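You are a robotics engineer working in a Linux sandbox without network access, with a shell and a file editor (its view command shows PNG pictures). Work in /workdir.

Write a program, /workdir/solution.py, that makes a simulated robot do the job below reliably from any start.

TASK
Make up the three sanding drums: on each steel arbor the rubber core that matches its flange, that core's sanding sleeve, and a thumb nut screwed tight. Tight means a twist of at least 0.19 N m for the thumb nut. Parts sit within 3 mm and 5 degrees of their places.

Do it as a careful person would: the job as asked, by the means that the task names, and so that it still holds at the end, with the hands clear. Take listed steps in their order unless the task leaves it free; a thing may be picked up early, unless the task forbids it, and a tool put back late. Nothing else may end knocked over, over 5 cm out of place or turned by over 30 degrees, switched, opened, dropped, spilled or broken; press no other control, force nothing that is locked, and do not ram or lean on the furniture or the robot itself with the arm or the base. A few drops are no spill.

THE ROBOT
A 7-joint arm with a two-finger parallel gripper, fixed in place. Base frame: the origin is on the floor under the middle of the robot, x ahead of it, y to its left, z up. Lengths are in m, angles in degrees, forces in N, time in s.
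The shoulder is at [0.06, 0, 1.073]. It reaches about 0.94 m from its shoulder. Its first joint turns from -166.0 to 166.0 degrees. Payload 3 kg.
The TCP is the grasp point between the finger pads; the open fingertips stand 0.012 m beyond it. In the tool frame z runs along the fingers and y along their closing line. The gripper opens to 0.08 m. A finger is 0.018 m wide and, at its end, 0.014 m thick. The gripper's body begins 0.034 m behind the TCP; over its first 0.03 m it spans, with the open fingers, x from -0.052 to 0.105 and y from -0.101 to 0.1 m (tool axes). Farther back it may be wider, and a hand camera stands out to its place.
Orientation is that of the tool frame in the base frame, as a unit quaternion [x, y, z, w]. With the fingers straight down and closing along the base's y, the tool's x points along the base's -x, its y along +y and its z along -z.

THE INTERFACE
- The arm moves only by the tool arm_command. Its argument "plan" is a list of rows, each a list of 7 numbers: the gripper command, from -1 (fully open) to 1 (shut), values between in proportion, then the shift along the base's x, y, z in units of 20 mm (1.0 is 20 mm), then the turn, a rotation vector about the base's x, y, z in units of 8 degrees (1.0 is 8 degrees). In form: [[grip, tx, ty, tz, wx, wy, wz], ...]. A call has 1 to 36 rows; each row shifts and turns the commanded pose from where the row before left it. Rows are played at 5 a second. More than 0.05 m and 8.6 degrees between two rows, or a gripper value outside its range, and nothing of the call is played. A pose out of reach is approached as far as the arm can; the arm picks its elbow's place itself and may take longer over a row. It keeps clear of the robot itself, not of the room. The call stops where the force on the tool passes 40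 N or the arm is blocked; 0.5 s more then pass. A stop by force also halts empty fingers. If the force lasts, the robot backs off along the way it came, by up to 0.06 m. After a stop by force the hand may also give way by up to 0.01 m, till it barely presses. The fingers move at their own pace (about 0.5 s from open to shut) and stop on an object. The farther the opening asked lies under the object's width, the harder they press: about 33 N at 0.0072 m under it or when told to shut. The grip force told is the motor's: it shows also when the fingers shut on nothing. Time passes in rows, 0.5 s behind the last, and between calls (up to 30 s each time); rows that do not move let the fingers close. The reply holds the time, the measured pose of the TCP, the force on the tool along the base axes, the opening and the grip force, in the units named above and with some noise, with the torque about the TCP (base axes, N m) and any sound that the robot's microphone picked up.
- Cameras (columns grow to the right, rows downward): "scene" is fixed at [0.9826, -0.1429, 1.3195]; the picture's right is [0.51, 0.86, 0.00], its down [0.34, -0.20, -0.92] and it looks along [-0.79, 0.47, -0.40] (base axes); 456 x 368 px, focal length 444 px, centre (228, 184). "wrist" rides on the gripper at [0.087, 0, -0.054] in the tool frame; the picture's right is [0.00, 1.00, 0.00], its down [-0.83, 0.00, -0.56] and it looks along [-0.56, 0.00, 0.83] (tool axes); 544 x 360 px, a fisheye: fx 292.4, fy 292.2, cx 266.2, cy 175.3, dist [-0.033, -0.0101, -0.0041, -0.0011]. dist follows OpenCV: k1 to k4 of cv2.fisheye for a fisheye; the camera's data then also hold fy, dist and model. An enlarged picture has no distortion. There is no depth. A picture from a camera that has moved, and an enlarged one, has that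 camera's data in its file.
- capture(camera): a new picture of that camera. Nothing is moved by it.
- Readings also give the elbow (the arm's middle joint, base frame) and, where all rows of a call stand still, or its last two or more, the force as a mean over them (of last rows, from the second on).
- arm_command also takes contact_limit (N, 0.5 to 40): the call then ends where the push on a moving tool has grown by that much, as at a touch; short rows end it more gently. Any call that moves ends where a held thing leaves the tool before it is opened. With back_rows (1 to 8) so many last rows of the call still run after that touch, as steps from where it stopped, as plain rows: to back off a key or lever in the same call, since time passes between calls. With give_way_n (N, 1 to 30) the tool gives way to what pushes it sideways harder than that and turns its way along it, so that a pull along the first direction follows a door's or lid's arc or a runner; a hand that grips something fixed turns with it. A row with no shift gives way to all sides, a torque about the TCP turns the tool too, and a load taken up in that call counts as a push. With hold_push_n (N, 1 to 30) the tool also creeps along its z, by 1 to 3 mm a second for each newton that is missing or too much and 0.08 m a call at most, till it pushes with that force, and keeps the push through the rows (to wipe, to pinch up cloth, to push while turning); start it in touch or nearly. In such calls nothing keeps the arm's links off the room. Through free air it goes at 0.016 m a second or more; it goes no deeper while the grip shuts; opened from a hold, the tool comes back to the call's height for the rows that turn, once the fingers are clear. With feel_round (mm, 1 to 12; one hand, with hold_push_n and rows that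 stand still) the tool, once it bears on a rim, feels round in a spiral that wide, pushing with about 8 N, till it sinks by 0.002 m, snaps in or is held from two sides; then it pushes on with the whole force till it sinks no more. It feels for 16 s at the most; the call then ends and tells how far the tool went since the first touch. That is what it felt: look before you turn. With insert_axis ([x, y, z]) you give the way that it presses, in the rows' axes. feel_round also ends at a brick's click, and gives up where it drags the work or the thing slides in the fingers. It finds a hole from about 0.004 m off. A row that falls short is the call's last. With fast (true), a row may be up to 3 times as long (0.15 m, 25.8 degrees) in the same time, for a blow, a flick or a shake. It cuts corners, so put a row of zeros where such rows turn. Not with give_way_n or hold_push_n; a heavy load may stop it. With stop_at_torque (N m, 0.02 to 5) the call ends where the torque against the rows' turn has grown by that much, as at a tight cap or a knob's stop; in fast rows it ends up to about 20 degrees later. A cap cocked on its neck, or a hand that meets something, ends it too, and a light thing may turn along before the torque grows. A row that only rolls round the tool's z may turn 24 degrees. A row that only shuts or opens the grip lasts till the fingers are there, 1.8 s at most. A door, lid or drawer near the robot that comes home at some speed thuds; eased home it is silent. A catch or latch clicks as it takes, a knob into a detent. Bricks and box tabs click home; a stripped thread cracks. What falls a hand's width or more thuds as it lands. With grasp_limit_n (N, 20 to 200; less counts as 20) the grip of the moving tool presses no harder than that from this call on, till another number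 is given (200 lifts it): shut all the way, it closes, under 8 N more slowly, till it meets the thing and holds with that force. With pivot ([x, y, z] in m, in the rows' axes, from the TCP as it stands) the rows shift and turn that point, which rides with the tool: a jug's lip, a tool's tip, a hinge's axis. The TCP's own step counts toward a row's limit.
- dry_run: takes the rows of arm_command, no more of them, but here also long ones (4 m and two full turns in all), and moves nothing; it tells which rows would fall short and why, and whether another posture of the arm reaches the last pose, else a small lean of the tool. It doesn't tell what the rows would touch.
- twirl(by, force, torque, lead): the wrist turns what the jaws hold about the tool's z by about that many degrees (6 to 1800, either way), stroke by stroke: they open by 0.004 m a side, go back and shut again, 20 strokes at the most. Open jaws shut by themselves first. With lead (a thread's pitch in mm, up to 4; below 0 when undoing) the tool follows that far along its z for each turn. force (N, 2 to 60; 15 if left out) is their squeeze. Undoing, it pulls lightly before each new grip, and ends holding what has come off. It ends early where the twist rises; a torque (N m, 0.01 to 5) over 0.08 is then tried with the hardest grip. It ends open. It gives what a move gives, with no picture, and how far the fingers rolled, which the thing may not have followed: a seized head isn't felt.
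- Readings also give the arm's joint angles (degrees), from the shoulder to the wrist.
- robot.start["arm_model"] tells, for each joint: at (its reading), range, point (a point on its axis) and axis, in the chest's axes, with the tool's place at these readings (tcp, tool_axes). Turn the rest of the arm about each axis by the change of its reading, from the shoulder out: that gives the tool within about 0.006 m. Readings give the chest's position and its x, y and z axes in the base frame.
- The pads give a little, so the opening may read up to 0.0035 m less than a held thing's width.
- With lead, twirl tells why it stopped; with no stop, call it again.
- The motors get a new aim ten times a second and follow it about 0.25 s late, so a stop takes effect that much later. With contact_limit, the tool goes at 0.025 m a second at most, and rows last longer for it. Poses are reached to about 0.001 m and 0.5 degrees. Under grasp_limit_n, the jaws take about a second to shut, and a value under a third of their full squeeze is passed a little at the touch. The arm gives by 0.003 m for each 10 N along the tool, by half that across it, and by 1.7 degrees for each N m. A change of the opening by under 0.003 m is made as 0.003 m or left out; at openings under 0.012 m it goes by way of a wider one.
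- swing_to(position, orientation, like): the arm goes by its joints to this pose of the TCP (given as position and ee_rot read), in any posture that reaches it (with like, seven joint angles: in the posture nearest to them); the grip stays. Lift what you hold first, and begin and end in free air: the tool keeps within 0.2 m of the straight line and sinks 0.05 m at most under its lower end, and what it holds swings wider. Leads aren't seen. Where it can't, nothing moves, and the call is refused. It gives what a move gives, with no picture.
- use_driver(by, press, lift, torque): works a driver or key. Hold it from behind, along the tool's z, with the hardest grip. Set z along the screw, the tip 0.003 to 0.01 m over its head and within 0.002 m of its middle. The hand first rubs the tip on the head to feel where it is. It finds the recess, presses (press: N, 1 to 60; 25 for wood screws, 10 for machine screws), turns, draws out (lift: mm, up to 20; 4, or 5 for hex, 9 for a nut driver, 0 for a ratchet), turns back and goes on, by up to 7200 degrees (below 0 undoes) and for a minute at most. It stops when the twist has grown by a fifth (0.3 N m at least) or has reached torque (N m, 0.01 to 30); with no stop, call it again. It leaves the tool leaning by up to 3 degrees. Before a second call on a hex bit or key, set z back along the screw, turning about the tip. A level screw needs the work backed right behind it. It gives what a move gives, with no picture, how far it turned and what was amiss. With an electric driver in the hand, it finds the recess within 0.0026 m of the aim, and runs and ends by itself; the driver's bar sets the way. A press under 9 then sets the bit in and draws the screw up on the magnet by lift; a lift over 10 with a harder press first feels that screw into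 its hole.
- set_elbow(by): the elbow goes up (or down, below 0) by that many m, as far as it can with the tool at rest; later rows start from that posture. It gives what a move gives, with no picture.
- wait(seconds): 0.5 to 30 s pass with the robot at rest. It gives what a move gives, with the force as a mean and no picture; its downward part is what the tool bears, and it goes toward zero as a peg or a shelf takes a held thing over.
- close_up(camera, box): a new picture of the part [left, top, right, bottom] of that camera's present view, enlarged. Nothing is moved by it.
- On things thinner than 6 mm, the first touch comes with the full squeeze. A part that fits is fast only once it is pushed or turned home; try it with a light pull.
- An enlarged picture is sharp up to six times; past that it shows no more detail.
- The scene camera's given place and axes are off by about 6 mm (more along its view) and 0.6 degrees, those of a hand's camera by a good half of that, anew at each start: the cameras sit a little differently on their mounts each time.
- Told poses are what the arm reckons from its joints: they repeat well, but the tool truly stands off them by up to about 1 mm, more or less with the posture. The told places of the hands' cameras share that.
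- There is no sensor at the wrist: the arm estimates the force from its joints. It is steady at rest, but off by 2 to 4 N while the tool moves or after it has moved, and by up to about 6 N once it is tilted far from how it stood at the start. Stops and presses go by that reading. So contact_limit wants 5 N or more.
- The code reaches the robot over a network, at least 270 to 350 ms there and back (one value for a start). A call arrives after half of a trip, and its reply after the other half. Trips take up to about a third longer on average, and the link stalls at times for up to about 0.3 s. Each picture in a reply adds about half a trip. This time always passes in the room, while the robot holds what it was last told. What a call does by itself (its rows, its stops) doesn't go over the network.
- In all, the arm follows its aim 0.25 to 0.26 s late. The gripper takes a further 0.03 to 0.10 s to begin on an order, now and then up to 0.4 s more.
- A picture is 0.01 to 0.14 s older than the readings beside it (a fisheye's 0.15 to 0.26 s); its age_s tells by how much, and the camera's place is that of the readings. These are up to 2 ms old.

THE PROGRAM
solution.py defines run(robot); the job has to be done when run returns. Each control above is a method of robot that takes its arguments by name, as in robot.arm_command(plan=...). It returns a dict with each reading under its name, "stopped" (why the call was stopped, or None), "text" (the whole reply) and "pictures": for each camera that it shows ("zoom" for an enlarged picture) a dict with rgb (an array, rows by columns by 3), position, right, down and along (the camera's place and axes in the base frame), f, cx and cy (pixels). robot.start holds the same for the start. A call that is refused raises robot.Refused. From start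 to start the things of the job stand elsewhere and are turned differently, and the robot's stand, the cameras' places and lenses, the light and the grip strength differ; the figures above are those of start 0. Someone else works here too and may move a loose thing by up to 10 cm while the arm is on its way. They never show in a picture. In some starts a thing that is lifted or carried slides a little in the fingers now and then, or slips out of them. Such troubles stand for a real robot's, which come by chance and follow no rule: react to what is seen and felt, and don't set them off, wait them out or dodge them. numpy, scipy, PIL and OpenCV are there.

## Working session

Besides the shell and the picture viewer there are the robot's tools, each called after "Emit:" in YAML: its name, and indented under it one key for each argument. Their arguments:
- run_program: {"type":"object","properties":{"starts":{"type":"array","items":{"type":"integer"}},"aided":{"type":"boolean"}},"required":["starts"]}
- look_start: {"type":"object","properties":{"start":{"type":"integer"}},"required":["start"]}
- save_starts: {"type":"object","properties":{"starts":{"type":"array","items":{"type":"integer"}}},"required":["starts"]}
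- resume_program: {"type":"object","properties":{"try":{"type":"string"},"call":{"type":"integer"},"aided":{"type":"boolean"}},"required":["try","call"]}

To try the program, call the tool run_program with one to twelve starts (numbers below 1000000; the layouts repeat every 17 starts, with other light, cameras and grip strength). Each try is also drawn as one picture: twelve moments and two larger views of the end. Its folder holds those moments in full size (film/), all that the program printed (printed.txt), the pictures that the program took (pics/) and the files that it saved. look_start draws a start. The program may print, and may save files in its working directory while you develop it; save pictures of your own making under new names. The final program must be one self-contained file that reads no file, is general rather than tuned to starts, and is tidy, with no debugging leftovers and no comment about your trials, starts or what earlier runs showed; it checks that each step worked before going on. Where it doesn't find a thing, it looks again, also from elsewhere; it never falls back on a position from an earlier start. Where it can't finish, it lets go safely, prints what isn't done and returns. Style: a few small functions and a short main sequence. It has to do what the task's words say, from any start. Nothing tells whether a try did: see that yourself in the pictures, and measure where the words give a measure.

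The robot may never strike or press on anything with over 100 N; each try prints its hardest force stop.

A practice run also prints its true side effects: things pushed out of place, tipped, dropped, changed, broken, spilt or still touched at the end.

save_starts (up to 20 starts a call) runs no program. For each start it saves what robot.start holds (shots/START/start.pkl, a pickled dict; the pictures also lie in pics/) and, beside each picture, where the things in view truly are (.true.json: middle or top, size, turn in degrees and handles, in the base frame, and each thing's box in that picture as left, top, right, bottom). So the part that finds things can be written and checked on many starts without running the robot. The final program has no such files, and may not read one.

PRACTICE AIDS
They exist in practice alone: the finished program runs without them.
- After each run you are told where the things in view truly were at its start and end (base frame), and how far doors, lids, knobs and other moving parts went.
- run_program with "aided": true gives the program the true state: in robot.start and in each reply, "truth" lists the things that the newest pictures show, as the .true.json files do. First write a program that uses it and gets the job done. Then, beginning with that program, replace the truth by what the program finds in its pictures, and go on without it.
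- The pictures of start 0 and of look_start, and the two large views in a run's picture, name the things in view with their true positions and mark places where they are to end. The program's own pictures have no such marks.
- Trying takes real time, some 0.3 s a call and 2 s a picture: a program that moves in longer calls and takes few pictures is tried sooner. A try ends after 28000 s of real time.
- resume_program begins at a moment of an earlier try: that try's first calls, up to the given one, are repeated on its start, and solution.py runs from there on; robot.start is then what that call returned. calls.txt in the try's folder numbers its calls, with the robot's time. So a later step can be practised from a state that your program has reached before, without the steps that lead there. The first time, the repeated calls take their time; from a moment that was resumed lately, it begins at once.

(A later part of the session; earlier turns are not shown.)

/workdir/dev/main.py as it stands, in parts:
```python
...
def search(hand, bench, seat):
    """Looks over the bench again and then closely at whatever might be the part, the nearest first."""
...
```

```bash
cd /workdir/runs; cat > ../dev/tq.py <<'E'
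import sys,re,numpy as np
from scipy.spatial.transform import Rotation as R
run,a,b=sys.argv[1],int(sys.argv[2]),int(sys.argv[3])
for l in open(f'/workdir/runs/{run}/trace.txt'):
    m=re.match(r'(\d+) (\w+) (\{.*?\})',l)
    if not m or not a<=int(m[1])<=b or m[2] in('capture','close_up'): continue
    g=lambda k:(lambda x:eval(x[1]) if x else None)(re.search(k+r': (\[.*?\]|[-\d.]+)',l))
    M=R.from_quat(g('ee_rot')).as_matrix()
    st=re.search(r'stopped[^|]*',l)
    print(m[1],m[2][:4],m[3][2:12],'t',g('time'),'p',np.round(np.array(g('position'))*1000,1),'yaw %.1f'%np.degrees(np.arctan2(-M[0,1],M[1,1])),'F',g('contact_force'),'T',g('wrist_torque'),'w',g('grip_width'),g('finger_force'),'j7',g('joint angles')[6],st[0][:60] if st else '')
E
python3 ../dev/tq.py 027_start16 376 480 | cut -c1-210
```

```text
376 twir by': 270,  t 908.6 p [614.3 207.8 952.4] yaw -44.2 F [0.3, -0.1, -2.9] T [0.07, 0.07, 0.08] w 0.0382 0.0 j7 48.4 
378 arm_  t 910.4 p [614.3 207.8 952.4] yaw -44.2 F [0.3, -0.1, -2.9] T [0.07, 0.08, 0.07] w 0.0382 0.1 j7 48.4 
379 arm_  t 915.4 p [614.  208.3 952.1] yaw 111.1 F [-0.4, -0.2, 0.0] T [0.18, -0.04, 0.12] w 0.0382 0.1 j7 -97.2 
380 arm_ grasp_limi t 917.0 p [613.9 208.2 952.1] yaw 110.9 F [-0.2, -0.3, -0.1] T [0.16, 0.06, 0.1] w 0.0238 21.6 j7 -97.0 
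381 arm_ stop_at_to t 924.2 p [614.1 207.8 951.7] yaw -17.4 F [0.2, -0.9, 0.3] T [0.22, -0.01, 0.16] w 0.0238 22.3 j7 24.8 
383 arm_  t 926.3 p [614.1 207.8 951.7] yaw -17.4 F [0.6, -1.1, 0.3] T [0.22, -0.01, 0.15] w 0.0369 0.1 j7 24.8 
384 arm_  t 930.7 p [613.7 207.9 952.6] yaw 110.8 F [0.4, -0.5, -0.3] T [0.18, -0.13, 0.08] w 0.0369 0.0 j7 -96.7 
385 arm_ grasp_limi t 932.3 p [613.7 208.  952.5] yaw 110.6 F [0.5, -0.2, -0.4] T [0.16, -0.11, 0.11] w 0.0241 22.0 j7 -96.6 
386 arm_ stop_at_to t 936.5 p [613.6 207.8 952.3] yaw 50.2 F [-0.7, -1.2, -0.2] T [0.29, -0.11, 0.06] w 0.0238 21.9 j7 -38.8 stopped in row 16: the torque grew by the amount asked; the 
387 arm_  t 938.5 p [613.6 207.9 952.4] yaw 26.5 F [1.2, 0.3, -1.3] T [0.06, 0.02, 0.29] w 0.0243 22.0 j7 -16.0 
389 arm_  t 940.5 p [613.6 207.9 952.4] yaw 26.5 F [1.3, 0.1, -1.5] T [0.2, 0.06, 0.24] w 0.0363 0.0 j7 -15.9 
390 arm_  t 943.7 p [614.6 207.9 952.2] yaw 110.5 F [0.6, -0.6, -0.5] T [0.19, 0.11, 0.25] w 0.0363 0.0 j7 -95.8 
391 arm_ grasp_limi t 945.3 p [614.1 207.5 952.3] yaw 110.2 F [-2.0, -1.2, -0.5] T [0.1, 0.15, 0.19] w 0.0241 21.8 j7 -95.6 
392 arm_ stop_at_to t 954.5 p [614.7 207.7 952.4] yaw -17.4 F [-0.7, -2.2, -1.4] T [0.28, -0.14, 0.22] w 0.0239 22.1 j7 25.4 
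394 arm_  t 957.0 p [614.6 207.8 952.4] yaw -17.5 F [-1.0, -1.5, -1.4] T [0.19, -0.15, 0.13] w 0.0369 0.1 j7 25.5 
395 arm_  t 961.4 p [614.4 207.8 952.1] yaw 110.8 F [-0.3, -1.8, 1.0] T [0.24, 0.05, 0.16] w 0.0369 0.1 j7 -96.4 
396 arm_ grasp_limi t 963.0 p [614.2 207.7 952.1] yaw 110.6 F [-2.9, -2.5, 2.3] T [0.23, 0.11, 0.23] w 0.0243 21.8 j7 -96.2 
397 arm_ stop_at_to t 972.2 p [614.6 207.8 952.1] yaw -17.4 F [0.0, -1.2, -0.4] T [0.1, -0.07, 0.22] w 0.0241 21.6 j7 25.5 
399 arm_  t 974.3 p [614.6 207.9 952.1] yaw -17.5 F [-0.1, -0.9, -0.7] T [0.24, -0.06, 0.17] w 0.037 0.0 j7 25.6 
400 arm_  t 978.7 p [614.4 207.5 952.7] yaw 110.7 F [2.8, -0.3, -2.0] T [0.02, 0.21, 0.09] w 0.037 0.1 j7 -96.2 
401 arm_ grasp_limi t 980.3 p [614.1 208.  952.4] yaw 110.8 F [-0.5, -2.1, -0.9] T [0.15, 0.25, 0.08] w 0.0243 21.9 j7 -96.2 
402 arm_ stop_at_to t 982.5 p [614.1 207.9 952.4] yaw 95.7 F [1.7, 0.7, -1.1] T [0.02, 0.0, 0.21] w 0.0239 22.2 j7 -81.5 stopped in row 6: the torque grew by the amount asked; the c
403 arm_  t 984.5 p [613.8 207.3 952.1] yaw 71.9 F [0.1, -1.0, -1.0] T [0.18, 0.08, 0.11] w 0.0241 21.5 j7 -58.5 
405 arm_  t 986.6 p [613.8 207.3 952. ] yaw 71.9 F [1.2, -0.6, -1.4] T [0.18, 0.17, 0.09] w 0.037 0.0 j7 -58.5 
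406 arm_  t 988.6 p [614.4 208.  952.6] yaw 110.4 F [0.1, -0.7, -0.4] T [0.17, 0.07, 0.02] w 0.037 0.1 j7 -95.4 
407 arm_ grasp_limi t 990.2 p [614.  207.9 952.4] yaw 110.4 F [-1.5, -1.7, -0.4] T [0.22, -0.06, 0.05] w 0.0243 22.0 j7 -95.3 
408 arm_ stop_at_to t 992.4 p [613.9 207.2 952.2] yaw 95.6 F [-1.0, -0.9, 1.0] T [0.27, -0.09, 0.19] w 0.0239 21.9 j7 -81.7 stopped in row 5: the torque grew by the amount asked; the c
409 arm_  t 994.4 p [613.5 207.  952.2] yaw 71.3 F [0.2, -0.2, -2.0] T [0.22, 0.03, 0.11] w 0.0241 22.5 j7 -58.2 
411 arm_  t 996.5 p [614.5 206.7 952.2] yaw 71.3 F [1.1, -0.5, -1.8] T [0.27, 0.09, 0.1] w 0.037 0.0 j7 -58.2 
412 arm_  t 998.5 p [613.9 208.3 951.2] yaw 110.9 F [1.2, -0.8, -0.5] T [0.16, 0.07, 0.11] w 0.037 0.1 j7 -95.9 
413 arm_ grasp_limi t 1000.1 p [613.9 207.8 951.2] yaw 110.8 F [0.6, -1.0, 1.4] T [0.16, 0.05, 0.13] w 0.0243 22.3 j7 -95.9 
414 arm_ stop_at_to t 1002.3 p [613.8 208.3 951.2] yaw 95.8 F [-0.6, -2.1, 0.6] T [0.35, -0.31, 0.21] w 0.0239 22.1 j7 -81.9 stopped in row 6: the torque grew by the amount asked; the c
415 arm_  t 1004.3 p [614.  208.3 951.1] yaw 71.9 F [1.1, -1.3, -1.0] T [0.18, 0.01, 0.27] w 0.0241 21.7 j7 -58.7 
417 arm_  t 1006.4 p [614.  208.3 951.1] yaw 71.8 F [1.1, -0.9, -1.4] T [0.19, 0.0, 0.19] w 0.037 0.1 j7 -58.6 
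418 arm_  t 1008.2 p [614.  207.4 951.9] yaw 40.5 F [-0.1, -0.5, 1.0] T [0.12, -0.01, 0.03] w 0.037 0.1 j7 -28.4 
419 wait seconds':  t 1009.5 p [614.1 207.2 952. ] yaw 40.7 F [0.0, -0.5, 1.0] T [0.14, -0.01, 0.03] w 0.037 0.0 j7 -28.6 
420 wait seconds':  t 1010.8 p [614.1 207.2 952. ] yaw 40.7 F [-0.1, -0.5, 1.1] T [0.14, -0.02, 0.03] w 0.037 0.1 j7 -28.6 
421 wait seconds':  t 1012.1 p [614.1 207.2 952. ] yaw 40.7 F [0.0, -0.5, 1.0] T [0.14, 0.01, 0.05] w 0.037 0.0 j7 -28.6 
422 wait seconds':  t 1013.4 p [614.1 207.2 952. ] yaw 40.7 F [0.0, -0.5, 1.0] T [0.14, 0.0, 0.05] w 0.037 0.1 j7 -28.6 
423 arm_  t 1015.0 p [613.7 207.6 951.9] yaw 40.7 F [-1.6, 0.6, 1.2] T [0.28, 0.05, -0.01] w 0.0239 22.1 j7 -28.5 
425 arm_  t 1016.6 p [613.7 207.6 951.9] yaw 43.4 F [-1.0, 0.1, 1.8] T [0.18, 0.04, 0.01] w 0.0241 21.9 j7 -31.7 
426 wait seconds':  t 1017.9 p [613.7 207.6 951.9] yaw 43.4 F [0.0, -0.3, 0.7] T [0.05, -0.08, 0.03] w 0.0241 22.0 j7 -31.8 
427 wait seconds':  t 1019.2 p [613.7 207.6 951.9] yaw 43.5 F [0.1, -0.5, 0.7] T [0.21, 0.04, 0.04] w 0.0241 21.7 j7 -31.8 
428 wait seconds':  t 1020.5 p [613.7 207.6 951.9] yaw 43.5 F [-0.8, -0.7, 1.4] T [0.2, 0.08, 0.08] w 0.0241 22.0 j7 -31.8 
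429 wait seconds':  t 1021.8 p [613.7 207.6 951.8] yaw 43.5 F [0.0, -0.7, 0.8] T [0.19, 0.02, 0.01] w 0.0241 22.0 j7 -31.8 
431 arm_  t 1023.5 p [613.7 207.6 951.8] yaw 46.4 F [0.8, -1.3, 0.9] T [0.21, 0.1, -0.04] w 0.0241 21.8 j7 -34.5 
432 wait seconds':  t 1024.8 p [613.7 207.5 951.8] yaw 46.5 F [0.1, -1.5, 0.7] T [0.16, -0.03, 0.09] w 0.0241 21.9 j7 -34.6 
433 wait seconds':  t 1026.1 p [613.7 207.5 951.8] yaw 46.5 F [0.5, -1.5, 0.7] T [0.32, 0.11, 0.04] w 0.0241 21.9 j7 -34.6 
434 wait seconds':  t 1027.4 p [613.7 207.6 951.8] yaw 46.5 F [0.9, -1.5, 0.7] T [0.15, -0.01, 0.05] w 0.0241 21.2 j7 -34.6 
435 wait seconds':  t 1028.7 p [613.7 207.6 951.7] yaw 46.5 F [-0.4, -1.3, 0.7] T [0.25, 0.06, 0.14] w 0.0241 21.8 j7 -34.6 
437 arm_  t 1030.3 p [613.7 207.5 951.7] yaw 49.4 F [0.6, -1.4, 1.2] T [0.34, 0.21, -0.03] w 0.0241 22.2 j7 -37.3 
438 wait seconds':  t 1031.6 p [613.7 207.5 951.7] yaw 49.4 F [0.8, -1.6, 1.2] T [0.18, 0.04, 0.1] w 0.0241 21.9 j7 -37.3 
439 wait seconds':  t 1032.9 p [613.7 207.5 951.7] yaw 49.4 F [-0.7, -1.3, 2.4] T [0.31, 0.09, 0.12] w 0.0241 21.5 j7 -37.4 
440 wait seconds':  t 1034.2 p [613.7 207.5 951.7] yaw 49.4 F [1.4, -1.4, 1.2] T [0.31, 0.15, -0.05] w 0.0241 22.2 j7 -37.3 
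441 wait seconds':  t 1035.5 p [613.7 207.5 951.7] yaw 49.4 F [0.1, -1.5, 1.7] T [0.36, 0.2, 0.05] w 0.0241 21.7 j7 -37.3 
443 arm_  t 1037.2 p [613.7 207.5 951.7] yaw 52.5 F [0.9, -1.2, 1.5] T [0.19, 0.06, 0.04] w 0.0241 22.5 j7 -40.3 
444 wait seconds':  t 1038.5 p [613.8 207.5 951.7] yaw 52.6 F [0.8, -1.2, 1.6] T [0.24, 0.07, 0.14] w 0.0241 21.6 j7 -40.3 
445 wait seconds':  t 1039.8 p [613.8 207.5 951.7] yaw 52.6 F [0.9, -1.1, 1.5] T [0.22, 0.05, 0.13] w 0.0241 22.0 j7 -40.3 
446 wait seconds':  t 1041.1 p [613.7 207.5 951.6] yaw 52.6 F [0.0, -1.1, 2.3] T [0.32, 0.12, 0.05] w 0.0241 22.3 j7 -40.3 
447 wait seconds':  t 1042.3 p [613.8 207.5 951.6] yaw 52.6 F [0.8, -1.4, 1.6] T [0.33, 0.14, 0.06] w 0.0241 22.4 j7 -40.3 
449 arm_  t 1044.0 p [613.7 207.5 951.6] yaw 55.4 F [1.0, -0.6, 1.4] T [0.2, 0.14, -0.04] w 0.0241 21.7 j7 -43.0 
450 wait seconds':  t 1045.3 p [613.7 207.5 951.6] yaw 55.5 F [1.9, -0.9, 1.3] T [0.18, 0.11, 0.03] w 0.0241 21.8 j7 -43.1 
451 wait seconds':  t 1046.6 p [613.7 207.4 951.6] yaw 55.5 F [1.7, -0.6, 1.4] T [0.16, -0.01, 0.11] w 0.0241 21.9 j7 -43.1 
452 wait seconds':  t 1047.9 p [613.7 207.4 951.6] yaw 55.5 F [0.9, -0.4, 1.3] T [0.13, -0.05, 0.12] w 0.0241 21.6 j7 -43.1 
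453 wait seconds':  t 1049.2 p [613.7 207.4 951.6] yaw 55.5 F [-0.4, -0.5, 2.0] T [0.26, 0.04, 0.16] w 0.0241 21.5 j7 -43.1 
455 arm_  t 1050.8 p [613.7 207.4 951.6] yaw 58.4 F [1.1, -0.1, 0.8] T [0.13, 0.08, -0.01] w 0.0241 22.3 j7 -45.8 
456 wait seconds':  t 1052.1 p [613.7 207.4 951.5] yaw 58.6 F [-0.4, -0.5, 1.8] T [0.21, 0.2, 0.11] w 0.0241 22.0 j7 -46.0 
457 wait seconds':  t 1053.4 p [613.7 207.4 951.5] yaw 58.6 F [0.3, -0.4, 0.8] T [0.09, -0.08, 0.17] w 0.0241 21.6 j7 -46.1 
458 wait seconds':  t 1054.7 p [613.7 207.4 951.5] yaw 58.6 F [1.3, -0.2, 0.8] T [0.21, 0.19, 0.05] w 0.0241 22.5 j7 -46.1 
459 wait seconds':  t 1056.0 p [613.7 207.4 951.5] yaw 58.6 F [-1.2, -0.6, 2.1] T [0.2, 0.12, 0.15] w 0.0241 22.2 j7 -46.1 
461 arm_  t 1057.7 p [613.8 207.4 951.5] yaw 61.5 F [1.1, -0.2, 0.4] T [0.1, -0.03, 0.15] w 0.0241 21.7 j7 -48.8 
462 wait seconds':  t 1059.0 p [613.8 207.4 951.5] yaw 61.6 F [0.7, 0.2, 0.6] T [0.18, 0.21, 0.14] w 0.0241 21.6 j7 -48.8 
463 wait seconds':  t 1060.3 p [613.8 207.4 951.5] yaw 61.6 F [-1.2, 0.3, 1.6] T [0.15, -0.01, 0.23] w 0.0241 21.8 j7 -48.9 
464 wait seconds':  t 1061.6 p [613.7 207.4 951.5] yaw 61.6 F [2.5, 0.1, 0.4] T [0.15, 0.15, 0.09] w 0.0241 22.1 j7 -48.8 
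465 wait seconds':  t 1062.8 p [613.7 207.4 951.5] yaw 61.6 F [0.5, 0.2, 0.7] T [0.19, 0.19, 0.15] w 0.0241 22.3 j7 -48.8 
467 arm_  t 1064.5 p [613.8 207.4 951.5] yaw 64.5 F [-1.0, 0.2, 0.8] T [0.09, -0.13, 0.15] w 0.0241 21.9 j7 -51.6 
468 wait seconds':  t 1065.8 p [613.8 207.4 951.5] yaw 64.6 F [-0.1, 0.6, 0.5] T [0.2, 0.07, 0.13] w 0.0241 22.1 j7 -51.7 
469 wait seconds':  t 1067.1 p [613.8 207.4 951.5] yaw 64.6 F [1.0, 0.7, 0.0] T [0.19, 0.09, 0.09] w 0.0241 22.0 j7 -51.7 
470 wait seconds':  t 1068.4 p [613.8 207.4 951.5] yaw 64.6 F [1.6, 0.3, 0.0] T [0.13, -0.06, 0.13] w 0.0241 22.0 j7 -51.7 
471 wait seconds':  t 1069.7 p [613.8 207.4 951.5] yaw 64.6 F [-0.1, 0.3, 0.0] T [0.1, -0.12, 0.15] w 0.0241 22.3 j7 -51.7 
473 arm_  t 1071.4 p [613.8 207.4 951.5] yaw 67.6 F [0.8, 0.7, 0.5] T [0.23, 0.05, 0.07] w 0.0241 21.7 j7 -54.6 
474 wait seconds':  t 1072.7 p [613.8 207.3 951.5] yaw 67.7 F [-2.1, 0.1, 1.7] T [0.16, -0.12, 0.2] w 0.0241 22.1 j7 -54.6 
475 wait seconds':  t 1074.0 p [613.8 207.3 951.5] yaw 67.7 F [0.7, 0.4, 0.6] T [0.24, 0.06, 0.08] w 0.0241 21.8 j7 -54.6 
476 wait seconds':  t 1075.3 p [613.8 207.3 951.5] yaw 67.7 F [-1.5, -0.1, 1.0] T [0.16, -0.13, 0.17] w 0.0241 22.1 j7 -54.6 
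477 wait seconds':  t 1076.5 p [613.8 207.3 951.5] yaw 67.7 F [-0.8, 0.4, 1.0] T [0.23, 0.05, 0.16] w 0.0241 22.0 j7 -54.6 
479 arm_  t 1078.2 p [613.8 207.3 951.5] yaw 70.5 F [-0.6, -0.1, -0.4] T [0.2, -0.22, 0.09] w 0.0241 22.6 j7 -57.4 
480 wait seconds':  t 1079.5 p [613.8 207.3 951.5] yaw 70.5 F [-1.8, 0.0, 0.7] T [0.23, -0.09, 0.1] w 0.0241 22.0 j7 -57.4 
```

```bash
cd /workdir/runs; python3 - <<'E'
import pickle
v=pickle.load(open('027_start16/v0416.pkl','rb'))
for t in v['truth']: print(t)
print(v['last'].keys()); print(v['last']['ee_rot'], v['last']['wrist_torque'])
E
grep -n "twirl" 025_start1/trace.txt | cut -c1-60; sed -n 370,380p 027_start16/calls.txt | cut -c1-150; grep -n twirl 025_start1/calls.txt | cut -c1-120; ls ../dev
```

```text
{'name': 'small drum core', 'centre': [0.614, 0.285, 0.909], 'size': [0.026, 0.026, 0.05], 'yaw': -180.0, 'tilt': 0, 'foot_top_z': [0.884, 0.934]}
{'name': 'small sanding sleeve', 'centre': [0.614, 0.285, 0.908], 'size': [0.032, 0.032, 0.049], 'yaw': 111.0, 'tilt': 0, 'foot_top_z': [0.884, 0.933]}
{'name': 'medium drum core', 'centre': [0.614, 0.208, 0.909], 'size': [0.038, 0.038, 0.05], 'yaw': -22.0, 'tilt': 0, 'foot_top_z': [0.884, 0.934]}
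{'name': 'medium sanding sleeve', 'centre': [0.614, 0.208, 0.908], 'size': [0.044, 0.044, 0.049], 'yaw': -75.0, 'tilt': 0, 'foot_top_z': [0.884, 0.933]}
{'name': 'large drum core', 'centre': [0.614, 0.12, 0.909], 'size': [0.05, 0.05, 0.05], 'yaw': -156.0, 'tilt': 0, 'foot_top_z': [0.884, 0.934]}
{'name': 'large sanding sleeve', 'centre': [0.614, 0.119, 0.908], 'size': [0.056, 0.056, 0.049], 'yaw': -161.0, 'tilt': 0, 'foot_top_z': [0.884, 0.933]}
{'name': 'thumb nut', 'centre': [0.614, 0.208, 0.942], 'size': [0.025, 0.025, 0.016], 'yaw': -38.0, 'tilt': 0, 'foot_top_z': [0.934, 0.95]}
{'name': 'thumb nut', 'centre': [0.436, 0.216, 0.868], 'size': [0.025, 0.025, 0.016], 'yaw': -144.0, 'tilt': 0, 'foot_top_z': [0.86, 0.876]}
{'name': 'thumb nut', 'centre': [0.614, 0.285, 0.942], 'size': [0.025, 0.025, 0.016], 'yaw': 66.0, 'tilt': 0, 'foot_top_z': [0.934, 0.95]}
{'name': 'pencil', 'centre': [0.705, 0.18, 0.864], 'size': [0.172, 0.008, 0.008], 'yaw': -85.0, 'tilt': 0, 'foot_top_z': [0.86, 0.868]}
{'name': 'pine offcut', 'centre': [0.72, 0.35, 0.87], 'size': [0.042, 0.038, 0.02], 'yaw': -80.0, 'tilt': 0, 'foot_top_z': [0.86, 0.88]}
{'name': 'dowel pin', 'centre': [0.82, 0.356, 0.894], 'size': [0.01, 0.01, 0.06], 'yaw': -90.0, 'tilt': 0, 'foot_top_z': [0.864, 0.924]}
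{'name': 'dowel tin', 'centre': [0.82, 0.37, 0.88], 'size': [0.06, 0.058, 0.04], 'yaw': -90.0, 'tilt': 0, 'foot_top_z': [0.86, 0.9]}
{'name': 'dowel pin', 'centre': [0.832, 0.377, 0.894], 'size': [0.01, 0.01, 0.06], 'yaw': -90.0, 'tilt': 0, 'foot_top_z': [0.864, 0.924]}
{'name': 'open wax tin', 'centre': [0.75, -0.05, 0.871], 'size': [0.09, 0.09, 0.022], 'yaw': -90.0, 'tilt': 0, 'foot_top_z': [0.86, 0.882]}
{'name': 'rough spacer block', 'centre': [0.755, 0.485, 0.87], 'size': [0.13, 0.038, 0.02], 'yaw': 2.0, 'tilt': 0, 'foot_top_z': [0.86, 0.88]}
dict_keys(['stopped', 'text', 'time', 'position', 'ee_rot', 'contact_force', 'wrist_torque', 'grip_width', 'finger_force', 'joint angles', 'elbow', "joints allow a turn about the tool's z of", 'chest position', 'chest axes'])
[-0.587, 0.81, 0.0, 0.001] [0.18, 0.01, 0.27]
363:363 twirl {'by': 1440, 'force': 15, 'torque': 0.33, 'lea
365:365 twirl {'by': 860, 'force': 15, 'torque': 0.33, 'lead
418:418 twirl {'by': 1440, 'force': 15, 'torque': 0.33, 'lea
420:420 twirl {'by': 890, 'force': 15, 'torque': 0.33, 'lead
473:473 twirl {'by': 1440, 'force': 15, 'torque': 0.33, 'lea
475:475 twirl {'by': 890, 'force': 15, 'torque': 0.33, 'lead
370 752.9 s arm_command
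371 754.5 s arm_command
372 816.8 s twirl
373 817.1 s capture
374 882.7 s twirl
375 883.0 s capture
376 908.6 s twirl
377 908.9 s capture
378 910.4 s arm_command
379 915.4 s arm_command
380 917.0 s arm_command
363:363 722.9 s twirl
365:365 783.9 s twirl
418:418 959.1 s twirl
420:420 1019.4 s twirl
473:473 1192.7 s twirl
475:475 1253.7 s twirl
base.py
build.sh
data.py
ed.py
fit0.py
joints.py
log.py
main.py
mont.py
old
p1.py
p2.py
p3.py
p4.py
r1.py
reach.py
t1.py
t_dir.py
t_dir2.py
t_plan.py
t_plan2.py
t_post.py
t_v.py
tq.py
tw.sh
x1.py
```

```bash
cd /workdir; cat > dev/x2.py <<'E'
import numpy as np
def run(robot):
    S = dict(now=robot.start, a=0, yaw=None)
    def nut():
        T = [t for t in robot.capture(camera='wrist')['truth'] if 'nut' in t['name']]
        t = min(T, key=lambda t: np.linalg.norm(np.array(t['centre']) - S['now']['position']))
        if S['yaw'] is not None: S['a'] += (t['yaw'] - S['yaw'] + 180) % 360 - 180
        S['yaw'] = t['yaw']
        return t['centre'][2], S['a'], t['foot_top_z']
    def roll(deg, grip, step=4, **kw):
        n = max(int(np.ceil(abs(deg) / step)), 1)
        for i in range(0, n, 36):
            S['now'] = robot.arm_command(plan=[[grip, 0, 0, 0, 0, 0, deg / n / 8]] * min(36, n - i), **kw)
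    def jaws(g): S['now'] = robot.arm_command(plan=[[g] + [0] * 6] * 3, grasp_limit_n=200)
    def torque(n=8):
        T = [robot.wait(seconds=0.5)['wrist_torque'][2] for _ in range(n)]
        return '%.2f+-%.2f' % (np.mean(T), np.std(T))
    print(nut(), S['now']['joint angles'])
    jaws(0.08); roll(S['now']['joint angles'][6] - 70, 0.08, 7); jaws(1)
    print('grip', S['now']['finger_force'], nut())
    roll(100, 1); print(nut())
    for _ in range(30):
        roll(4, 1); z, a, ft = nut(); print(z, a, ft, end='; ')
        if z > 0.9425: break
    print('\nCROSS', a); S['a'] = 0
    roll(-120, 1)
    for _ in range(30):
        roll(-4, 1); print(-nut()[1], torque(), S['now']['grip_width'], end='; ')
    jaws(0.08); print('\nopen', torque())
E
cp dev/x2.py solution.py; grep -n "proof" runs/025_start1/notes.txt | cut -c1-80; python3 dev/tq.py 025_start1 380 392 | cut -c1-200
```

```text
67:388 836 twirl proof (0.942, 179.0, 0)
83:443 1076 twirl proof (0.942, 132.0, 0)
99:498 1312 twirl proof (0.942, -105.0, 0)
380 arm_ stop_at_to t 822.9 p [614.5 233.7 951.3] yaw 110.5 F [-1.8, -0.8, 2.9] T [-0.15, 0.21, 0.12] w 0.0238 38.0 j7 -86.2 stopped in row 3: the torque grew by the amount asked; the c
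382 arm_  t 825.0 p [614.5 233.8 951.3] yaw 110.6 F [-0.7, 0.1, 0.2] T [-0.1, 0.09, 0.06] w 0.0367 0.0 j7 -86.2 
383 arm_  t 826.0 p [614.6 233.6 951.4] yaw 112.6 F [-1.5, 0.5, -0.5] T [-0.13, 0.0, 0.03] w 0.0367 0.0 j7 -88.2 
384 arm_ grasp_limi t 827.7 p [614.5 234.  951.4] yaw 112.6 F [3.0, -1.1, -0.8] T [-0.06, 0.05, 0.1] w 0.0238 38.1 j7 -88.1 
385 arm_ stop_at_to t 832.0 p [614.2 234.8 951.3] yaw 74.5 F [1.7, -1.9, 0.1] T [0.03, 0.05, 0.04] w 0.0238 37.5 j7 -51.4 stopped in row 11: the torque grew by the amount asked; the 
387 arm_  t 836.4 p [614.4 234.7 951.2] yaw 15.1 F [-0.7, -1.6, -0.9] T [0.17, -0.15, 0.43] w 0.0238 38.2 j7 6.6 
389 arm_  t 838.8 p [614.3 234.7 951.2] yaw 14.8 F [-0.5, -1.5, -1.0] T [0.08, -0.18, 0.19] w 0.0367 0.0 j7 6.9 
390 arm_  t 840.2 p [ 614.3  234.8 1009.8] yaw 14.8 F [-0.2, -0.8, -1.0] T [0.19, 0.04, 0.05] w 0.0367 0.1 j7 7.4 
391 arm_  t 841.3 p [ 613.5  234.9 1011. ] yaw 14.8 F [-0.4, -1.5, -0.3] T [0.23, -0.01, 0.14] w 0.0367 0.0 j7 7.0 
392 wait seconds':  t 842.7 p [ 613.6  235.  1010.7] yaw 14.8 F [-0.1, -1.5, -0.6] T [0.25, 0.0, 0.12] w 0.0367 0.1 j7 7.0 
```

Emit:
resume_program:
  try: "027_start16"
  call: 417
  aided: true

```text
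start 16: the program ran to its end; ended at 1426 s after 359 calls; force stops 0; side effects: none; picture: runs/028_start16/film.png
truly, at the start (base frame, m): small drum core middle [0.478, 0.356, 0.885], turned -173.0 degrees; small sanding sleeve middle [0.631, -0.002, 0.884], turned 90.0 degrees; medium drum core middle [0.641, 0.425, 0.885], turned -74.0 degrees; medium sanding sleeve middle [0.486, -0.005, 0.884], turned 37.0 degrees; large drum core middle [0.535, 0.427, 0.885], turned -129.0 degrees; large sanding sleeve middle [0.482, 0.138, 0.884], turned -179.0 degrees; thumb nut middle [0.56, 0.25, 0.868], turned 90.0 degrees; thumb nut middle [0.436, 0.216, 0.868], turned -144.0 degrees; thumb nut middle [0.552, 0.093, 0.868], turned -166.0 degrees
truly, at the end (base frame, m): small drum core middle [0.614, 0.285, 0.909], turned -180.0 degrees; small sanding sleeve middle [0.614, 0.285, 0.908], turned 111.0 degrees; medium drum core middle [0.614, 0.208, 0.909], turned -23.0 degrees; medium sanding sleeve middle [0.614, 0.208, 0.908], turned -75.0 degrees; large drum core middle [0.614, 0.12, 0.909], turned -156.0 degrees; large sanding sleeve middle [0.614, 0.119, 0.908], turned -161.0 degrees; thumb nut middle [0.614, 0.208, 0.942], turned -34.0 degrees; thumb nut middle [0.436, 0.216, 0.868], turned -144.0 degrees; thumb nut middle [0.614, 0.285, 0.942], turned 66.0 degrees; pencil middle [0.705, 0.18, 0.864], turned -85.0 degrees; pine offcut middle [0.72, 0.35, 0.87], turned -80.0 degrees; open wax tin middle [0.75, -0.05, 0.871], turned -90.0 degrees; sander switch middle [0.895, 0.0, 0.915], turned to -10.0 degrees (shut -10.0, open 10.0); vice jaw middle [0.434, -0.2, 0.93], slid to 0.0 (shut 0.0, open 0.08)
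truly, parts that move: sanding disc turns from 0 (shut) to 360 (open) degrees: 0 at the start, 0 to 0 on the way, 0 at the end; vice jaw slides from 0 (shut) to 80 (open) mm: 0 at the start, 0 to 0 on the way, 0 at the end; vice screw bar turns from 0 (shut) to 200 (open) degrees: 0 at the start, 0 to 0 on the way, 0 at the end; sander switch turns from -10 (shut) to 10 (open) degrees: -10 at the start, -10 to -10 on the way, -10 at the end
(0.942, 0, [0.934, 0.95]) [47.2, 17.5, -27.8, 116.5, 10.9, 48.3, -58.6]
grip 22.4 (0.942, 0.0, [0.934, 0.95])
(0.942, 95.0, [0.934, 0.95])
0.942 99.0 [0.934, 0.95]; 0.942 103.0 [0.934, 0.95]; 0.942 107.0 [0.934, 0.95]; 0.942 111.0 [0.934, 0.95]; 0.942 115.0 [0.934, 0.95]; 0.942 119.0 [0.934, 0.95]; 0.942 123.0 [0.934, 0.95]; 0.942 127.0 [0.934, 0.95]; 0.942 132.0 [0.934, 0.95]; 0.942 136.0 [0.934, 0.95]; 0.942 139.0 [0.934, 0.95]; 0.942 143.0 [0.934, 0.95]; 0.942 148.0 [0.934, 0.95]; 0.942 152.0 [0.934, 0.95]; 0.942 155.0 [0.934, 0.95]; 0.942 159.0 [0.934, 0.95]; 0.942 163.0 [0.934, 0.95]; 0.942 167.0 [0.934, 0.95]; 0.942 171.0 [0.934, 0.95]; 0.942 175.0 [0.934, 0.951]; 0.943 179.0 [0.935, 0.951]; 
CROSS 179.0
123.0 0.12+-0.01 0.0238; 127.0 0.11+-0.02 0.0238; 131.0 0.13+-0.02 0.0238; 135.0 0.18+-0.02 0.0238; 139.0 0.19+-0.02 0.0238; 143.0 0.19+-0.02 0.0238; 147.0 0.20+-0.01 0.0238; 151.0 0.25+-0.02 0.0238; 155.0 0.19+-0.02 0.0238; 159.0 0.21+-0.02 0.0238; 163.0 0.11+-0.04 0.0238; 166.0 0.16+-0.02 0.0238; 170.0 0.13+-0.02 0.0239; 172.0 0.12+-0.02 0.0239; 173.0 0.16+-0.02 0.0241; 173.0 0.20+-0.01 0.0243; 173.0 0.19+-0.02 0.0245; 174.0 0.09+-0.03 0.0245; 174.0 -0.01+-0.02 0.0243; 174.0 0.06+-0.02 0.0241; 173.0 0.22+-0.05 0.0239; 173.0 0.28+-0.03 0.0239; 174.0 0.27+-0.03 0.0241; 175.0 0.24+-0.04 0.0243; 175.0 0.12+-0.04 0.0245; 175.0 0.05+-0.02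 0.0245; 175.0 -0.02+-0.04 0.0243; 175.0 -0.07+-0.03 0.0239; 174.0 0.04+-0.05 0.0239; 174.0 0.20+-0.07 0.0239; 
open 0.07+-0.01
```

Emit:
resume_program:
  try: "025_start1"
  call: 389
  aided: true

```text
start 1: the program ran to its end; ended at 1288 s after 369 calls; force stops 0; side effects: none; picture: runs/029_start1/film.png
truly, at the start (base frame, m): small drum core middle [0.608, -0.038, 0.885], turned -123.0 degrees; small sanding sleeve middle [0.684, 0.0, 0.884], turned -174.0 degrees; medium drum core middle [0.576, 0.307, 0.885], turned -69.0 degrees; medium sanding sleeve middle [0.524, 0.201, 0.884], turned 105.0 degrees; large drum core middle [0.446, 0.31, 0.885], turned 112.0 degrees; large sanding sleeve middle [0.467, 0.109, 0.884], turned 38.0 degrees; thumb nut middle [0.662, 0.14, 0.868], turned -110.0 degrees; thumb nut middle [0.505, 0.467, 0.868], turned -157.0 degrees; thumb nut middle [0.489, 0.011, 0.868], turned -173.0 degrees; vice jaw middle [0.434, -0.25, 0.93], slid to 0.0 (shut 0.0, open 0.08); vice screw bar middle [0.359, -0.25, 0.906], turned to 0.0 degrees (shut 0.0, open 200.0); open wax tin middle [0.75, -0.1, 0.871], turned -90.0 degrees
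truly, at the end (base frame, m): small drum core middle [0.614, 0.235, 0.909], turned -97.0 degrees; small sanding sleeve middle [0.614, 0.235, 0.908], turned -100.0 degrees; medium drum core middle [0.614, 0.158, 0.909], turned -85.0 degrees; medium sanding sleeve middle [0.614, 0.158, 0.908], turned 149.0 degrees; large drum core middle [0.614, 0.07, 0.909], turned 83.0 degrees; large sanding sleeve middle [0.614, 0.07, 0.908], turned 54.0 degrees; thumb nut middle [0.662, 0.14, 0.868], turned -110.0 degrees; thumb nut middle [0.614, 0.235, 0.942], turned -179.0 degrees; pine offcut middle [0.72, 0.3, 0.87], turned -80.0 degrees; pencil middle [0.705, 0.13, 0.864], turned -85.0 degrees; dowel pin middle [0.808, 0.327, 0.894], turned -90.0 degrees; dowel pin middle [0.82, 0.306, 0.894], turned -90.0 degrees; dowel tin middle [0.82, 0.32, 0.88], turned -90.0 degrees; dowel pin middle [0.832, 0.327, 0.894], turned -90.0 degrees; rough spacer block middle [0.755, 0.435, 0.87], turned 2.0 degrees; open wax tin middle [0.75, -0.1, 0.871], turned -90.0 degrees
truly, parts that move: vice jaw slides from 0 (shut) to 80 (open) mm: 0 at the start, 0 to 0 on the way, 0 at the end; vice screw bar turns from 0 (shut) to 200 (open) degrees: 0 at the start, 0 to 0 on the way, 0 at the end; sanding disc turns from 0 (shut) to 360 (open) degrees: 0 at the start, 0 to 0 on the way, 0 at the end; sander switch turns from -10 (shut) to 10 (open) degrees: -10 at the start, -10 to -10 on the way, -10 at the end
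(0.942, 0, [0.934, 0.95]) [28.2, 17.0, -5.5, 114.7, 2.0, 48.1, 6.9]
grip 37.9 (0.942, 0.0, [0.934, 0.95])
(0.942, 83.0, [0.934, 0.95])
0.942 87.0 [0.934, 0.95]; 0.942 91.0 [0.934, 0.95]; 0.942 95.0 [0.934, 0.95]; 0.942 99.0 [0.934, 0.95]; 0.942 103.0 [0.934, 0.95]; 0.942 107.0 [0.934, 0.95]; 0.942 111.0 [0.934, 0.95]; 0.942 115.0 [0.934, 0.95]; 0.942 119.0 [0.934, 0.95]; 0.942 123.0 [0.934, 0.95]; 0.942 127.0 [0.934, 0.95]; 0.942 131.0 [0.934, 0.95]; 0.942 135.0 [0.934, 0.95]; 0.942 139.0 [0.934, 0.95]; 0.942 143.0 [0.934, 0.95]; 0.942 147.0 [0.934, 0.95]; 0.942 151.0 [0.934, 0.95]; 0.942 155.0 [0.934, 0.95]; 0.942 159.0 [0.934, 0.95]; 0.942 163.0 [0.934, 0.95]; 0.942 167.0 [0.934, 0.95]; 0.942 171.0 [0.934, 0.95]; 0.942 176.0 [0.934, 0.95]; 0.942 179.0 [0.934, 0.95]; 0.942 183.0 [0.934, 0.95]; 0.943 187.0 [0.935, 0.951]; 
CROSS 187.0
124.0 -0.03+-0.00 0.0242; 128.0 0.08+-0.01 0.0242; 132.0 0.22+-0.01 0.0242; 135.0 0.27+-0.01 0.0242; 139.0 0.27+-0.00 0.0242; 144.0 0.22+-0.01 0.0242; 147.0 0.28+-0.02 0.0242; 151.0 0.22+-0.02 0.0242; 155.0 0.10+-0.02 0.0242; 159.0 0.09+-0.01 0.0242; 163.0 0.08+-0.03 0.0242; 167.0 0.10+-0.03 0.0242; 168.0 -0.06+-0.01 0.0242; 168.0 0.12+-0.02 0.024; 168.0 0.02+-0.02 0.0238; 169.0 -0.02+-0.02 0.0238; 172.0 0.10+-0.04 0.0238; 174.0 0.20+-0.05 0.0238; 176.0 0.18+-0.03 0.0238; 178.0 0.11+-0.01 0.024; 178.0 0.10+-0.02 0.024; 179.0 0.04+-0.05 0.0242; 179.0 -0.04+-0.05 0.0242; 179.0 -0.04+-0.02 0.024; 179.0 -0.07+-0.04 0.0238; 178.0 0.12+-0.02 0.0235; 182.0 0.10+-0.05 0.0235; 183.0 0.01+-0.04 0.0238; 184.0 0.05+-0.09 0.024; 185.0 0.15+-0.09 0.024; 
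open 0.08+-0.00
```

```bash
cd /workdir; cat > dev/x3_head.py <<'E'
import numpy as np
from scipy.spatial.transform import Rotation as R
def run(robot):
    S = dict(now=robot.start, a=0, yaw=None)
    home = np.array(robot.start['position'])
    def nut():
        T = [t for t in robot.capture(camera='wrist')['truth'] if 'nut' in t['name']]
        t = min(T, key=lambda t: np.linalg.norm(np.array(t['centre']) - S['now']['position']))
        if S['yaw'] is not None: S['a'] -= (t['yaw'] - S['yaw'] + 180) % 360 - 180
        S['yaw'] = t['yaw']
        return S['a']
    def yaw():
        M = R.from_quat(S['now']['ee_rot']).as_matrix(); return np.degrees(np.arctan2(-M[0, 1], M[1, 1]))
    def cmd(plan, **kw): S['now'] = robot.arm_command(plan=[[float(x) for x in r] for r in plan], **kw); return S['now']
    def roll(deg, grip, step=4, **kw):
        n = max(int(np.ceil(abs(deg) / step)), 1)
        for i in range(0, n, 36): cmd([[grip, 0, 0, 0, 0, 0, deg / n / 8]] * min(36, n - i), **kw)
    def goto(p, y, grip):
        d = (np.array(p) - S['now']['position']) / 0.02
        w = (R.from_euler('ZY', [y, 180], degrees=True) * R.from_quat(S['now']['ee_rot']).inv()).as_rotvec(degrees=True) / 8
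        n = int(max(np.linalg.norm(d), np.linalg.norm(w))) + 1
        cmd([[grip, *d / n, *w / n]] * n)
    def shift(d, grip, **kw): return cmd([[grip, *np.array(d) / 0.02, 0, 0, 0]], **kw)
    def jaws(g): cmd([[g] + [0] * 6] * 3, grasp_limit_n=200)
    def torque(n=8):
        T = [robot.wait(seconds=0.5)['wrist_torque'][2] for _ in range(n)]
        return '%.2f+-%.2f' % (np.mean(T), np.std(T))
    nut()
E
cat dev/x3_head.py - > solution.py <<'E'
    goto(home, 90, 0.08); jaws(1)
    print('pull')
    for _ in range(8):
        n = shift([0, 0, 0.002], 1); print(round(n['position'][2] * 1000, 1), n['contact_force'], n['grip_width'], n['stopped'], end='; ')
        if n['stopped'] or n['grip_width'] < 0.02: break
    jaws(0.08); goto(home, 90, 0.08); jaws(1)
    print('\npull long')
    for k in (4, 6, 8, 10):
        n = cmd([[1, 0, 0, 0.05, 0, 0, 0]] * k); print(k, round(n['position'][2] * 1000, 1), n['contact_force'], n['grip_width'], n['stopped'], end='; ')
        jaws(0.08); goto(home, 90, 0.08); jaws(1)
    jaws(0.08)
    for grip in (0.08, 1):
        for step in (4, 12):
            print('\ngrip', grip, 'step', step)
            for th in ((0.05, 0.1, 0.15, 0.2) if grip < 1 else (0.2, 0.25, 0.3, 0.35, 0.4, 0.5, 0.6)):
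                out = []
                for rep in range(2):
                    jaws(0.08); goto(home, 120, 0.08); roll(-12, 0.08); t0 = S['now']['wrist_torque'][2]
                    n = cmd([[grip] + [0] * 6] * 3 + [[grip, 0, 0, 0, 0, 0, -step / 8]] * (120 // step), stop_at_torque=th)
                    out.append('%d%s(%.2f)' % (108 - yaw(), '*' if n['stopped'] else '', t0))
                print(th, *out, nut() if grip == 1 else '', end='; ')
    jaws(0.08)
E
```

```text
(no output)
```

Emit:
resume_program:
  try: "027_start16"
  call: 417
  aided: true

```text
start 16: the program ran to its end; ended at 1574 s after 221 calls; force stops 0; side effects: none; picture: runs/030_start16/film.png
truly, at the start (base frame, m): small drum core middle [0.478, 0.356, 0.885], turned -173.0 degrees; small sanding sleeve middle [0.631, -0.002, 0.884], turned 90.0 degrees; medium drum core middle [0.641, 0.425, 0.885], turned -74.0 degrees; medium sanding sleeve middle [0.486, -0.005, 0.884], turned 37.0 degrees; large drum core middle [0.535, 0.427, 0.885], turned -129.0 degrees; large sanding sleeve middle [0.482, 0.138, 0.884], turned -179.0 degrees; thumb nut middle [0.56, 0.25, 0.868], turned 90.0 degrees; thumb nut middle [0.436, 0.216, 0.868], turned -144.0 degrees; thumb nut middle [0.552, 0.093, 0.868], turned -166.0 degrees
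truly, at the end (base frame, m): small drum core middle [0.614, 0.285, 0.909], turned -180.0 degrees; small sanding sleeve middle [0.614, 0.285, 0.908], turned 111.0 degrees; medium drum core middle [0.614, 0.208, 0.909], turned -22.0 degrees; medium sanding sleeve middle [0.614, 0.208, 0.908], turned -75.0 degrees; large drum core middle [0.614, 0.12, 0.909], turned -156.0 degrees; large sanding sleeve middle [0.614, 0.119, 0.908], turned -161.0 degrees; thumb nut middle [0.614, 0.208, 0.942], turned -94.0 degrees; thumb nut middle [0.436, 0.216, 0.868], turned -144.0 degrees; thumb nut middle [0.614, 0.285, 0.942], turned 66.0 degrees; pencil middle [0.705, 0.18, 0.864], turned -85.0 degrees; pine offcut middle [0.72, 0.35, 0.87], turned -80.0 degrees; dowel pin middle [0.82, 0.356, 0.894], turned -90.0 degrees; dowel pin middle [0.808, 0.377, 0.894], turned -90.0 degrees; dowel tin middle [0.82, 0.37, 0.88], turned -90.0 degrees; dowel pin middle [0.832, 0.377, 0.894], turned -90.0 degrees; open wax tin middle [0.75, -0.05, 0.871], turned -90.0 degrees
truly, parts that move: sanding disc turns from 0 (shut) to 360 (open) degrees: 0 at the start, 0 to 0 on the way, 0 at the end
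pull
951.1 [-0.7, 0.1, -4.2] 0.0241 None; 951.1 [0.1, 0.4, -9.8] 0.0241 None; 952.0 [-0.7, 0.2, -13.9] 0.0241 None; 954.4 [-1.1, 0.2, -14.8] 0.0241 None; 956.5 [-1.5, 0.1, -15.0] 0.0239 None; 958.4 [-1.6, -0.2, -15.4] 0.0238 None; 966.7 [-0.3, -0.2, 0.7] 0.0 stopped in row 1: the held thing left the tool; the commanded pose is now the measured one; 
pull long
4 951.7 [2.4, 0.1, -3.8] 0.0241 None; 6 955.5 [3.9, 0.4, -14.0] 0.0238 None; 8 966.1 [0.0, 0.0, 1.4] 0.0 stopped in row 8: the held thing left the tool; the commanded pose is now the measured one; 10 956.6 [0.1, 1.0, -15.4] 0.0238 None; 
grip 0.08 step 4
0.05 120(0.17) 120(0.25) ; 0.1 40*(0.08) 120(0.21) ; 0.15 119(0.10) 120(0.21) ; 0.2 120(0.14) 119(0.09) ; 
grip 0.08 step 12
0.05 84*(0.12) 13*(0.05) ; 0.1 12*(0.15) 120(0.17) ; 0.15 120(0.14) 120(0.15) ; 0.2 120(0.26) 120(0.18) ; 
grip 1 step 4
0.2 9*(0.10) 12*(0.18) 1.0; 0.25 120(0.36) 15*(0.17) 3.0; 0.3 77*(0.15) 119(0.28) 5.0; 0.35 120(0.10) 19*(0.10) 6.0; 0.4 119(0.19) 119(0.13) 11.0; 0.5 120(0.15) 119(0.17) 13.0; 0.6 119(0.22) 119(0.18) 17.0; 
grip 1 step 12
0.2 1*(0.29) 1*(0.22) 18.0; 0.25 1*(0.18) 34*(0.21) 21.0; 0.3 6*(0.12) 5*(0.16) 21.0; 0.35 120(0.18) 119(0.16) 38.0; 0.4 120(0.15) 120(0.23) 38.0; 0.5 119(0.21) 119(0.34) 40.0; 0.6 120(0.11) 119(0.09) 56.0;
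```

```bash
cd /workdir; sed -i "s/        return S\['a'\]/        S['z'] = t['centre'][2]\n        return int(S['a'])/" dev/x3_head.py; cat dev/x3_head.py - > solution.py <<'E'
    for step, reps in ((4, 6), (12, 10), (24, 24)):
        print('\nstep', step)
        for rep in range(reps):
            jaws(0.08); goto(home, 120 + 7 * (rep % 3), 0.08); jaws(1)
            n = cmd([[1, 0, 0, 0, 0, 0, -step / 8]] * (144 // step))
            print(nut(), S['z'] if S['z'] != 0.942 else '', *[l for l in n['text'].split('\n') if 'sound' in l or 'crack' in l or 'stopped' in l], end='; ')
    print('\nback')
    for rep in range(4):
        jaws(0.08); goto(home, -30, 0.08); jaws(1)
        for _ in range(12):
            roll(12, 1); print(nut(), S['z'] if S['z'] != 0.942 else '', end='; ')
            if S['z'] > 0.9425: break
        if S['z'] > 0.9425: break
    jaws(0.08)
E
```

```text
(no output)
```

Emit:
resume_program:
  try: "027_start16"
  call: 417
  aided: true

```text
start 16: the program ran to its end; ended at 1590 s after 310 calls; force stops 0; side effects: none; picture: runs/031_start16/film.png
truly, at the start (base frame, m): small drum core middle [0.478, 0.356, 0.885], turned -173.0 degrees; small sanding sleeve middle [0.631, -0.002, 0.884], turned 90.0 degrees; medium drum core middle [0.641, 0.425, 0.885], turned -74.0 degrees; medium sanding sleeve middle [0.486, -0.005, 0.884], turned 37.0 degrees; large drum core middle [0.535, 0.427, 0.885], turned -129.0 degrees; large sanding sleeve middle [0.482, 0.138, 0.884], turned -179.0 degrees; thumb nut middle [0.56, 0.25, 0.868], turned 90.0 degrees; thumb nut middle [0.436, 0.216, 0.868], turned -144.0 degrees; thumb nut middle [0.552, 0.093, 0.868], turned -166.0 degrees
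truly, at the end (base frame, m): small drum core middle [0.614, 0.285, 0.909], turned -180.0 degrees; small sanding sleeve middle [0.614, 0.285, 0.908], turned 111.0 degrees; medium drum core middle [0.614, 0.208, 0.909], turned -22.0 degrees; medium sanding sleeve middle [0.614, 0.208, 0.908], turned -75.0 degrees; large drum core middle [0.614, 0.12, 0.909], turned -156.0 degrees; large sanding sleeve middle [0.614, 0.119, 0.908], turned -161.0 degrees; thumb nut middle [0.614, 0.208, 0.942], turned -153.0 degrees; thumb nut middle [0.436, 0.216, 0.868], turned -144.0 degrees; thumb nut middle [0.614, 0.285, 0.942], turned 66.0 degrees; pencil middle [0.705, 0.18, 0.864], turned -85.0 degrees; pine offcut middle [0.72, 0.35, 0.87], turned -80.0 degrees; dowel pin middle [0.82, 0.356, 0.894], turned -90.0 degrees; dowel pin middle [0.808, 0.377, 0.894], turned -90.0 degrees; dowel tin middle [0.82, 0.37, 0.88], turned -90.0 degrees; dowel pin middle [0.832, 0.377, 0.894], turned -90.0 degrees; open wax tin middle [0.75, -0.05, 0.871], turned -90.0 degrees
truly, parts that move: sanding disc turns from 0 (shut) to 360 (open) degrees: 0 at the start, 0 to 0 on the way, 0 at the end; sander switch turns from -10 (shut) to 10 (open) degrees: -10 at the start, -10 to -10 on the way, -10 at the end

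step 4
2 ; 3 ; 3 ; 4 ; 4 ; 4 ; 
step 12
9 ; 11 ; 14 ; 29 ; 34 ; 34 ; 33 ; 41 ; 42 ; 42 ; 
step 24
61 ; 76 ; 77 ; 79 ; 91 ; 91 ; 92 ; 102 ; 102 ; 102 ; 102 ; 103 ; 104 ; 104 ; 104 ; 104 ; 104 ; 113 ; 113 ; 115 ; 115 ; 115 ; 117 ; 117 ; 
back
117 ; 117 ; 117 ; 116 ; 116 ; 116 ; 116 ; 116 ; 116 ; 116 ; 116 ; 116 ; 116 ; 116 ; 116 ; 116 ; 116 ; 116 ; 116 ; 116 ; 116 ; 116 ; 116 ; 116 ; 116 ; 116 ; 116 ; 116 ; 116 ; 116 ; 115 ; 115 ; 115 ; 115 ; 115 ; 115 ; 115 ; 115 ; 115 ; 115 ; 115 ; 115 ; 115 ; 115 ; 115 ; 115 ; 115 ; 115 ;
```

Emit:
resume_program:
  try: "025_start1"
  call: 389
  aided: true

```text
start 1: the program ran to its end; ended at 1425 s after 310 calls; force stops 4, the hardest at 40 N; side effects: none; picture: runs/032_start1/film.png
truly, at the start (base frame, m): small drum core middle [0.608, -0.038, 0.885], turned -123.0 degrees; small sanding sleeve middle [0.684, 0.0, 0.884], turned -174.0 degrees; medium drum core middle [0.576, 0.307, 0.885], turned -69.0 degrees; medium sanding sleeve middle [0.524, 0.201, 0.884], turned 105.0 degrees; large drum core middle [0.446, 0.31, 0.885], turned 112.0 degrees; large sanding sleeve middle [0.467, 0.109, 0.884], turned 38.0 degrees; thumb nut middle [0.662, 0.14, 0.868], turned -110.0 degrees; thumb nut middle [0.505, 0.467, 0.868], turned -157.0 degrees; thumb nut middle [0.489, 0.011, 0.868], turned -173.0 degrees; vice jaw middle [0.434, -0.25, 0.93], slid to 0.0 (shut 0.0, open 0.08); vice screw bar middle [0.359, -0.25, 0.906], turned to 0.0 degrees (shut 0.0, open 200.0); open wax tin middle [0.75, -0.1, 0.871], turned -90.0 degrees
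truly, at the end (base frame, m): small drum core middle [0.614, 0.235, 0.909], turned -95.0 degrees; small sanding sleeve middle [0.614, 0.235, 0.908], turned -100.0 degrees; medium drum core middle [0.614, 0.158, 0.909], turned -85.0 degrees; medium sanding sleeve middle [0.614, 0.158, 0.908], turned 149.0 degrees; large drum core middle [0.614, 0.07, 0.909], turned 83.0 degrees; large sanding sleeve middle [0.614, 0.07, 0.908], turned 54.0 degrees; thumb nut middle [0.662, 0.14, 0.868], turned -110.0 degrees; thumb nut middle [0.505, 0.467, 0.868], turned -157.0 degrees; thumb nut middle [0.614, 0.235, 0.942], turned 54.0 degrees; pine offcut middle [0.72, 0.3, 0.87], turned -80.0 degrees; pencil middle [0.705, 0.13, 0.864], turned -85.0 degrees; dowel pin middle [0.808, 0.327, 0.894], turned -90.0 degrees; dowel pin middle [0.82, 0.306, 0.894], turned -90.0 degrees; dowel tin middle [0.82, 0.32, 0.88], turned -90.0 degrees; dowel pin middle [0.832, 0.327, 0.894], turned -90.0 degrees; rough spacer block middle [0.755, 0.435, 0.87], turned 2.0 degrees
truly, parts that move: vice jaw slides from 0 (shut) to 80 (open) mm: 0 at the start, 0 to 0 on the way, 0 at the end; vice screw bar turns from 0 (shut) to 200 (open) degrees: 0 at the start, 0 to 0 on the way, 0 at the end

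step 4
3 ; 5 ; 5 ; 8 ; 12 ; 13 ; 
step 12
18 ; 26 ; 34 ; 34 ; 41 ; 41 ; 47 ; 52 ; 55 ; 60 ; 
step 24
78 ; 78 ; 80  stopped in row 4: the force on the tool passed its limit at 40 N (the readings are from after the stop); the commanded pose is now the measured one; 80 ; 80 ; 86 ; 86 ; 86  stopped in row 4: the force on the tool passed its limit at 40 N (the readings are from after the stop); the commanded pose is now the measured one; 92 ; 93 ; 93  stopped in row 4: the force on the tool passed its limit at 40 N (the readings are from after the stop); the commanded pose is now the measured one; 109 ; 109 ; 109 ; 109 ; 109  stopped in row 3: the force on the tool passed its limit at 40 N (the readings are from after the stop); the commanded pose is now the measured one; 113 ; 124 ; 129 ; 129 ; 129 ; 129 ; 129 ; 129 ; 
back
129 ; 129 ; 129 ; 129 ; 129 ; 129 ; 129 ; 128 ; 128 ; 128 ; 128 ; 128 ; 128 ; 128 0.941; 128 ; 128 ; 128 0.941; 127 ; 127 ; 127 ; 127 ; 127 ; 127 ; 127 ; 127 ; 127 ; 126 ; 126 ; 126 ; 126 ; 126 ; 126 ; 126 ; 126 ; 126 ; 126 ; 126 ; 125 ; 125 ; 125 ; 125 ; 125 ; 125 ; 125 ; 125 ; 125 ; 125 ; 125 ;
```

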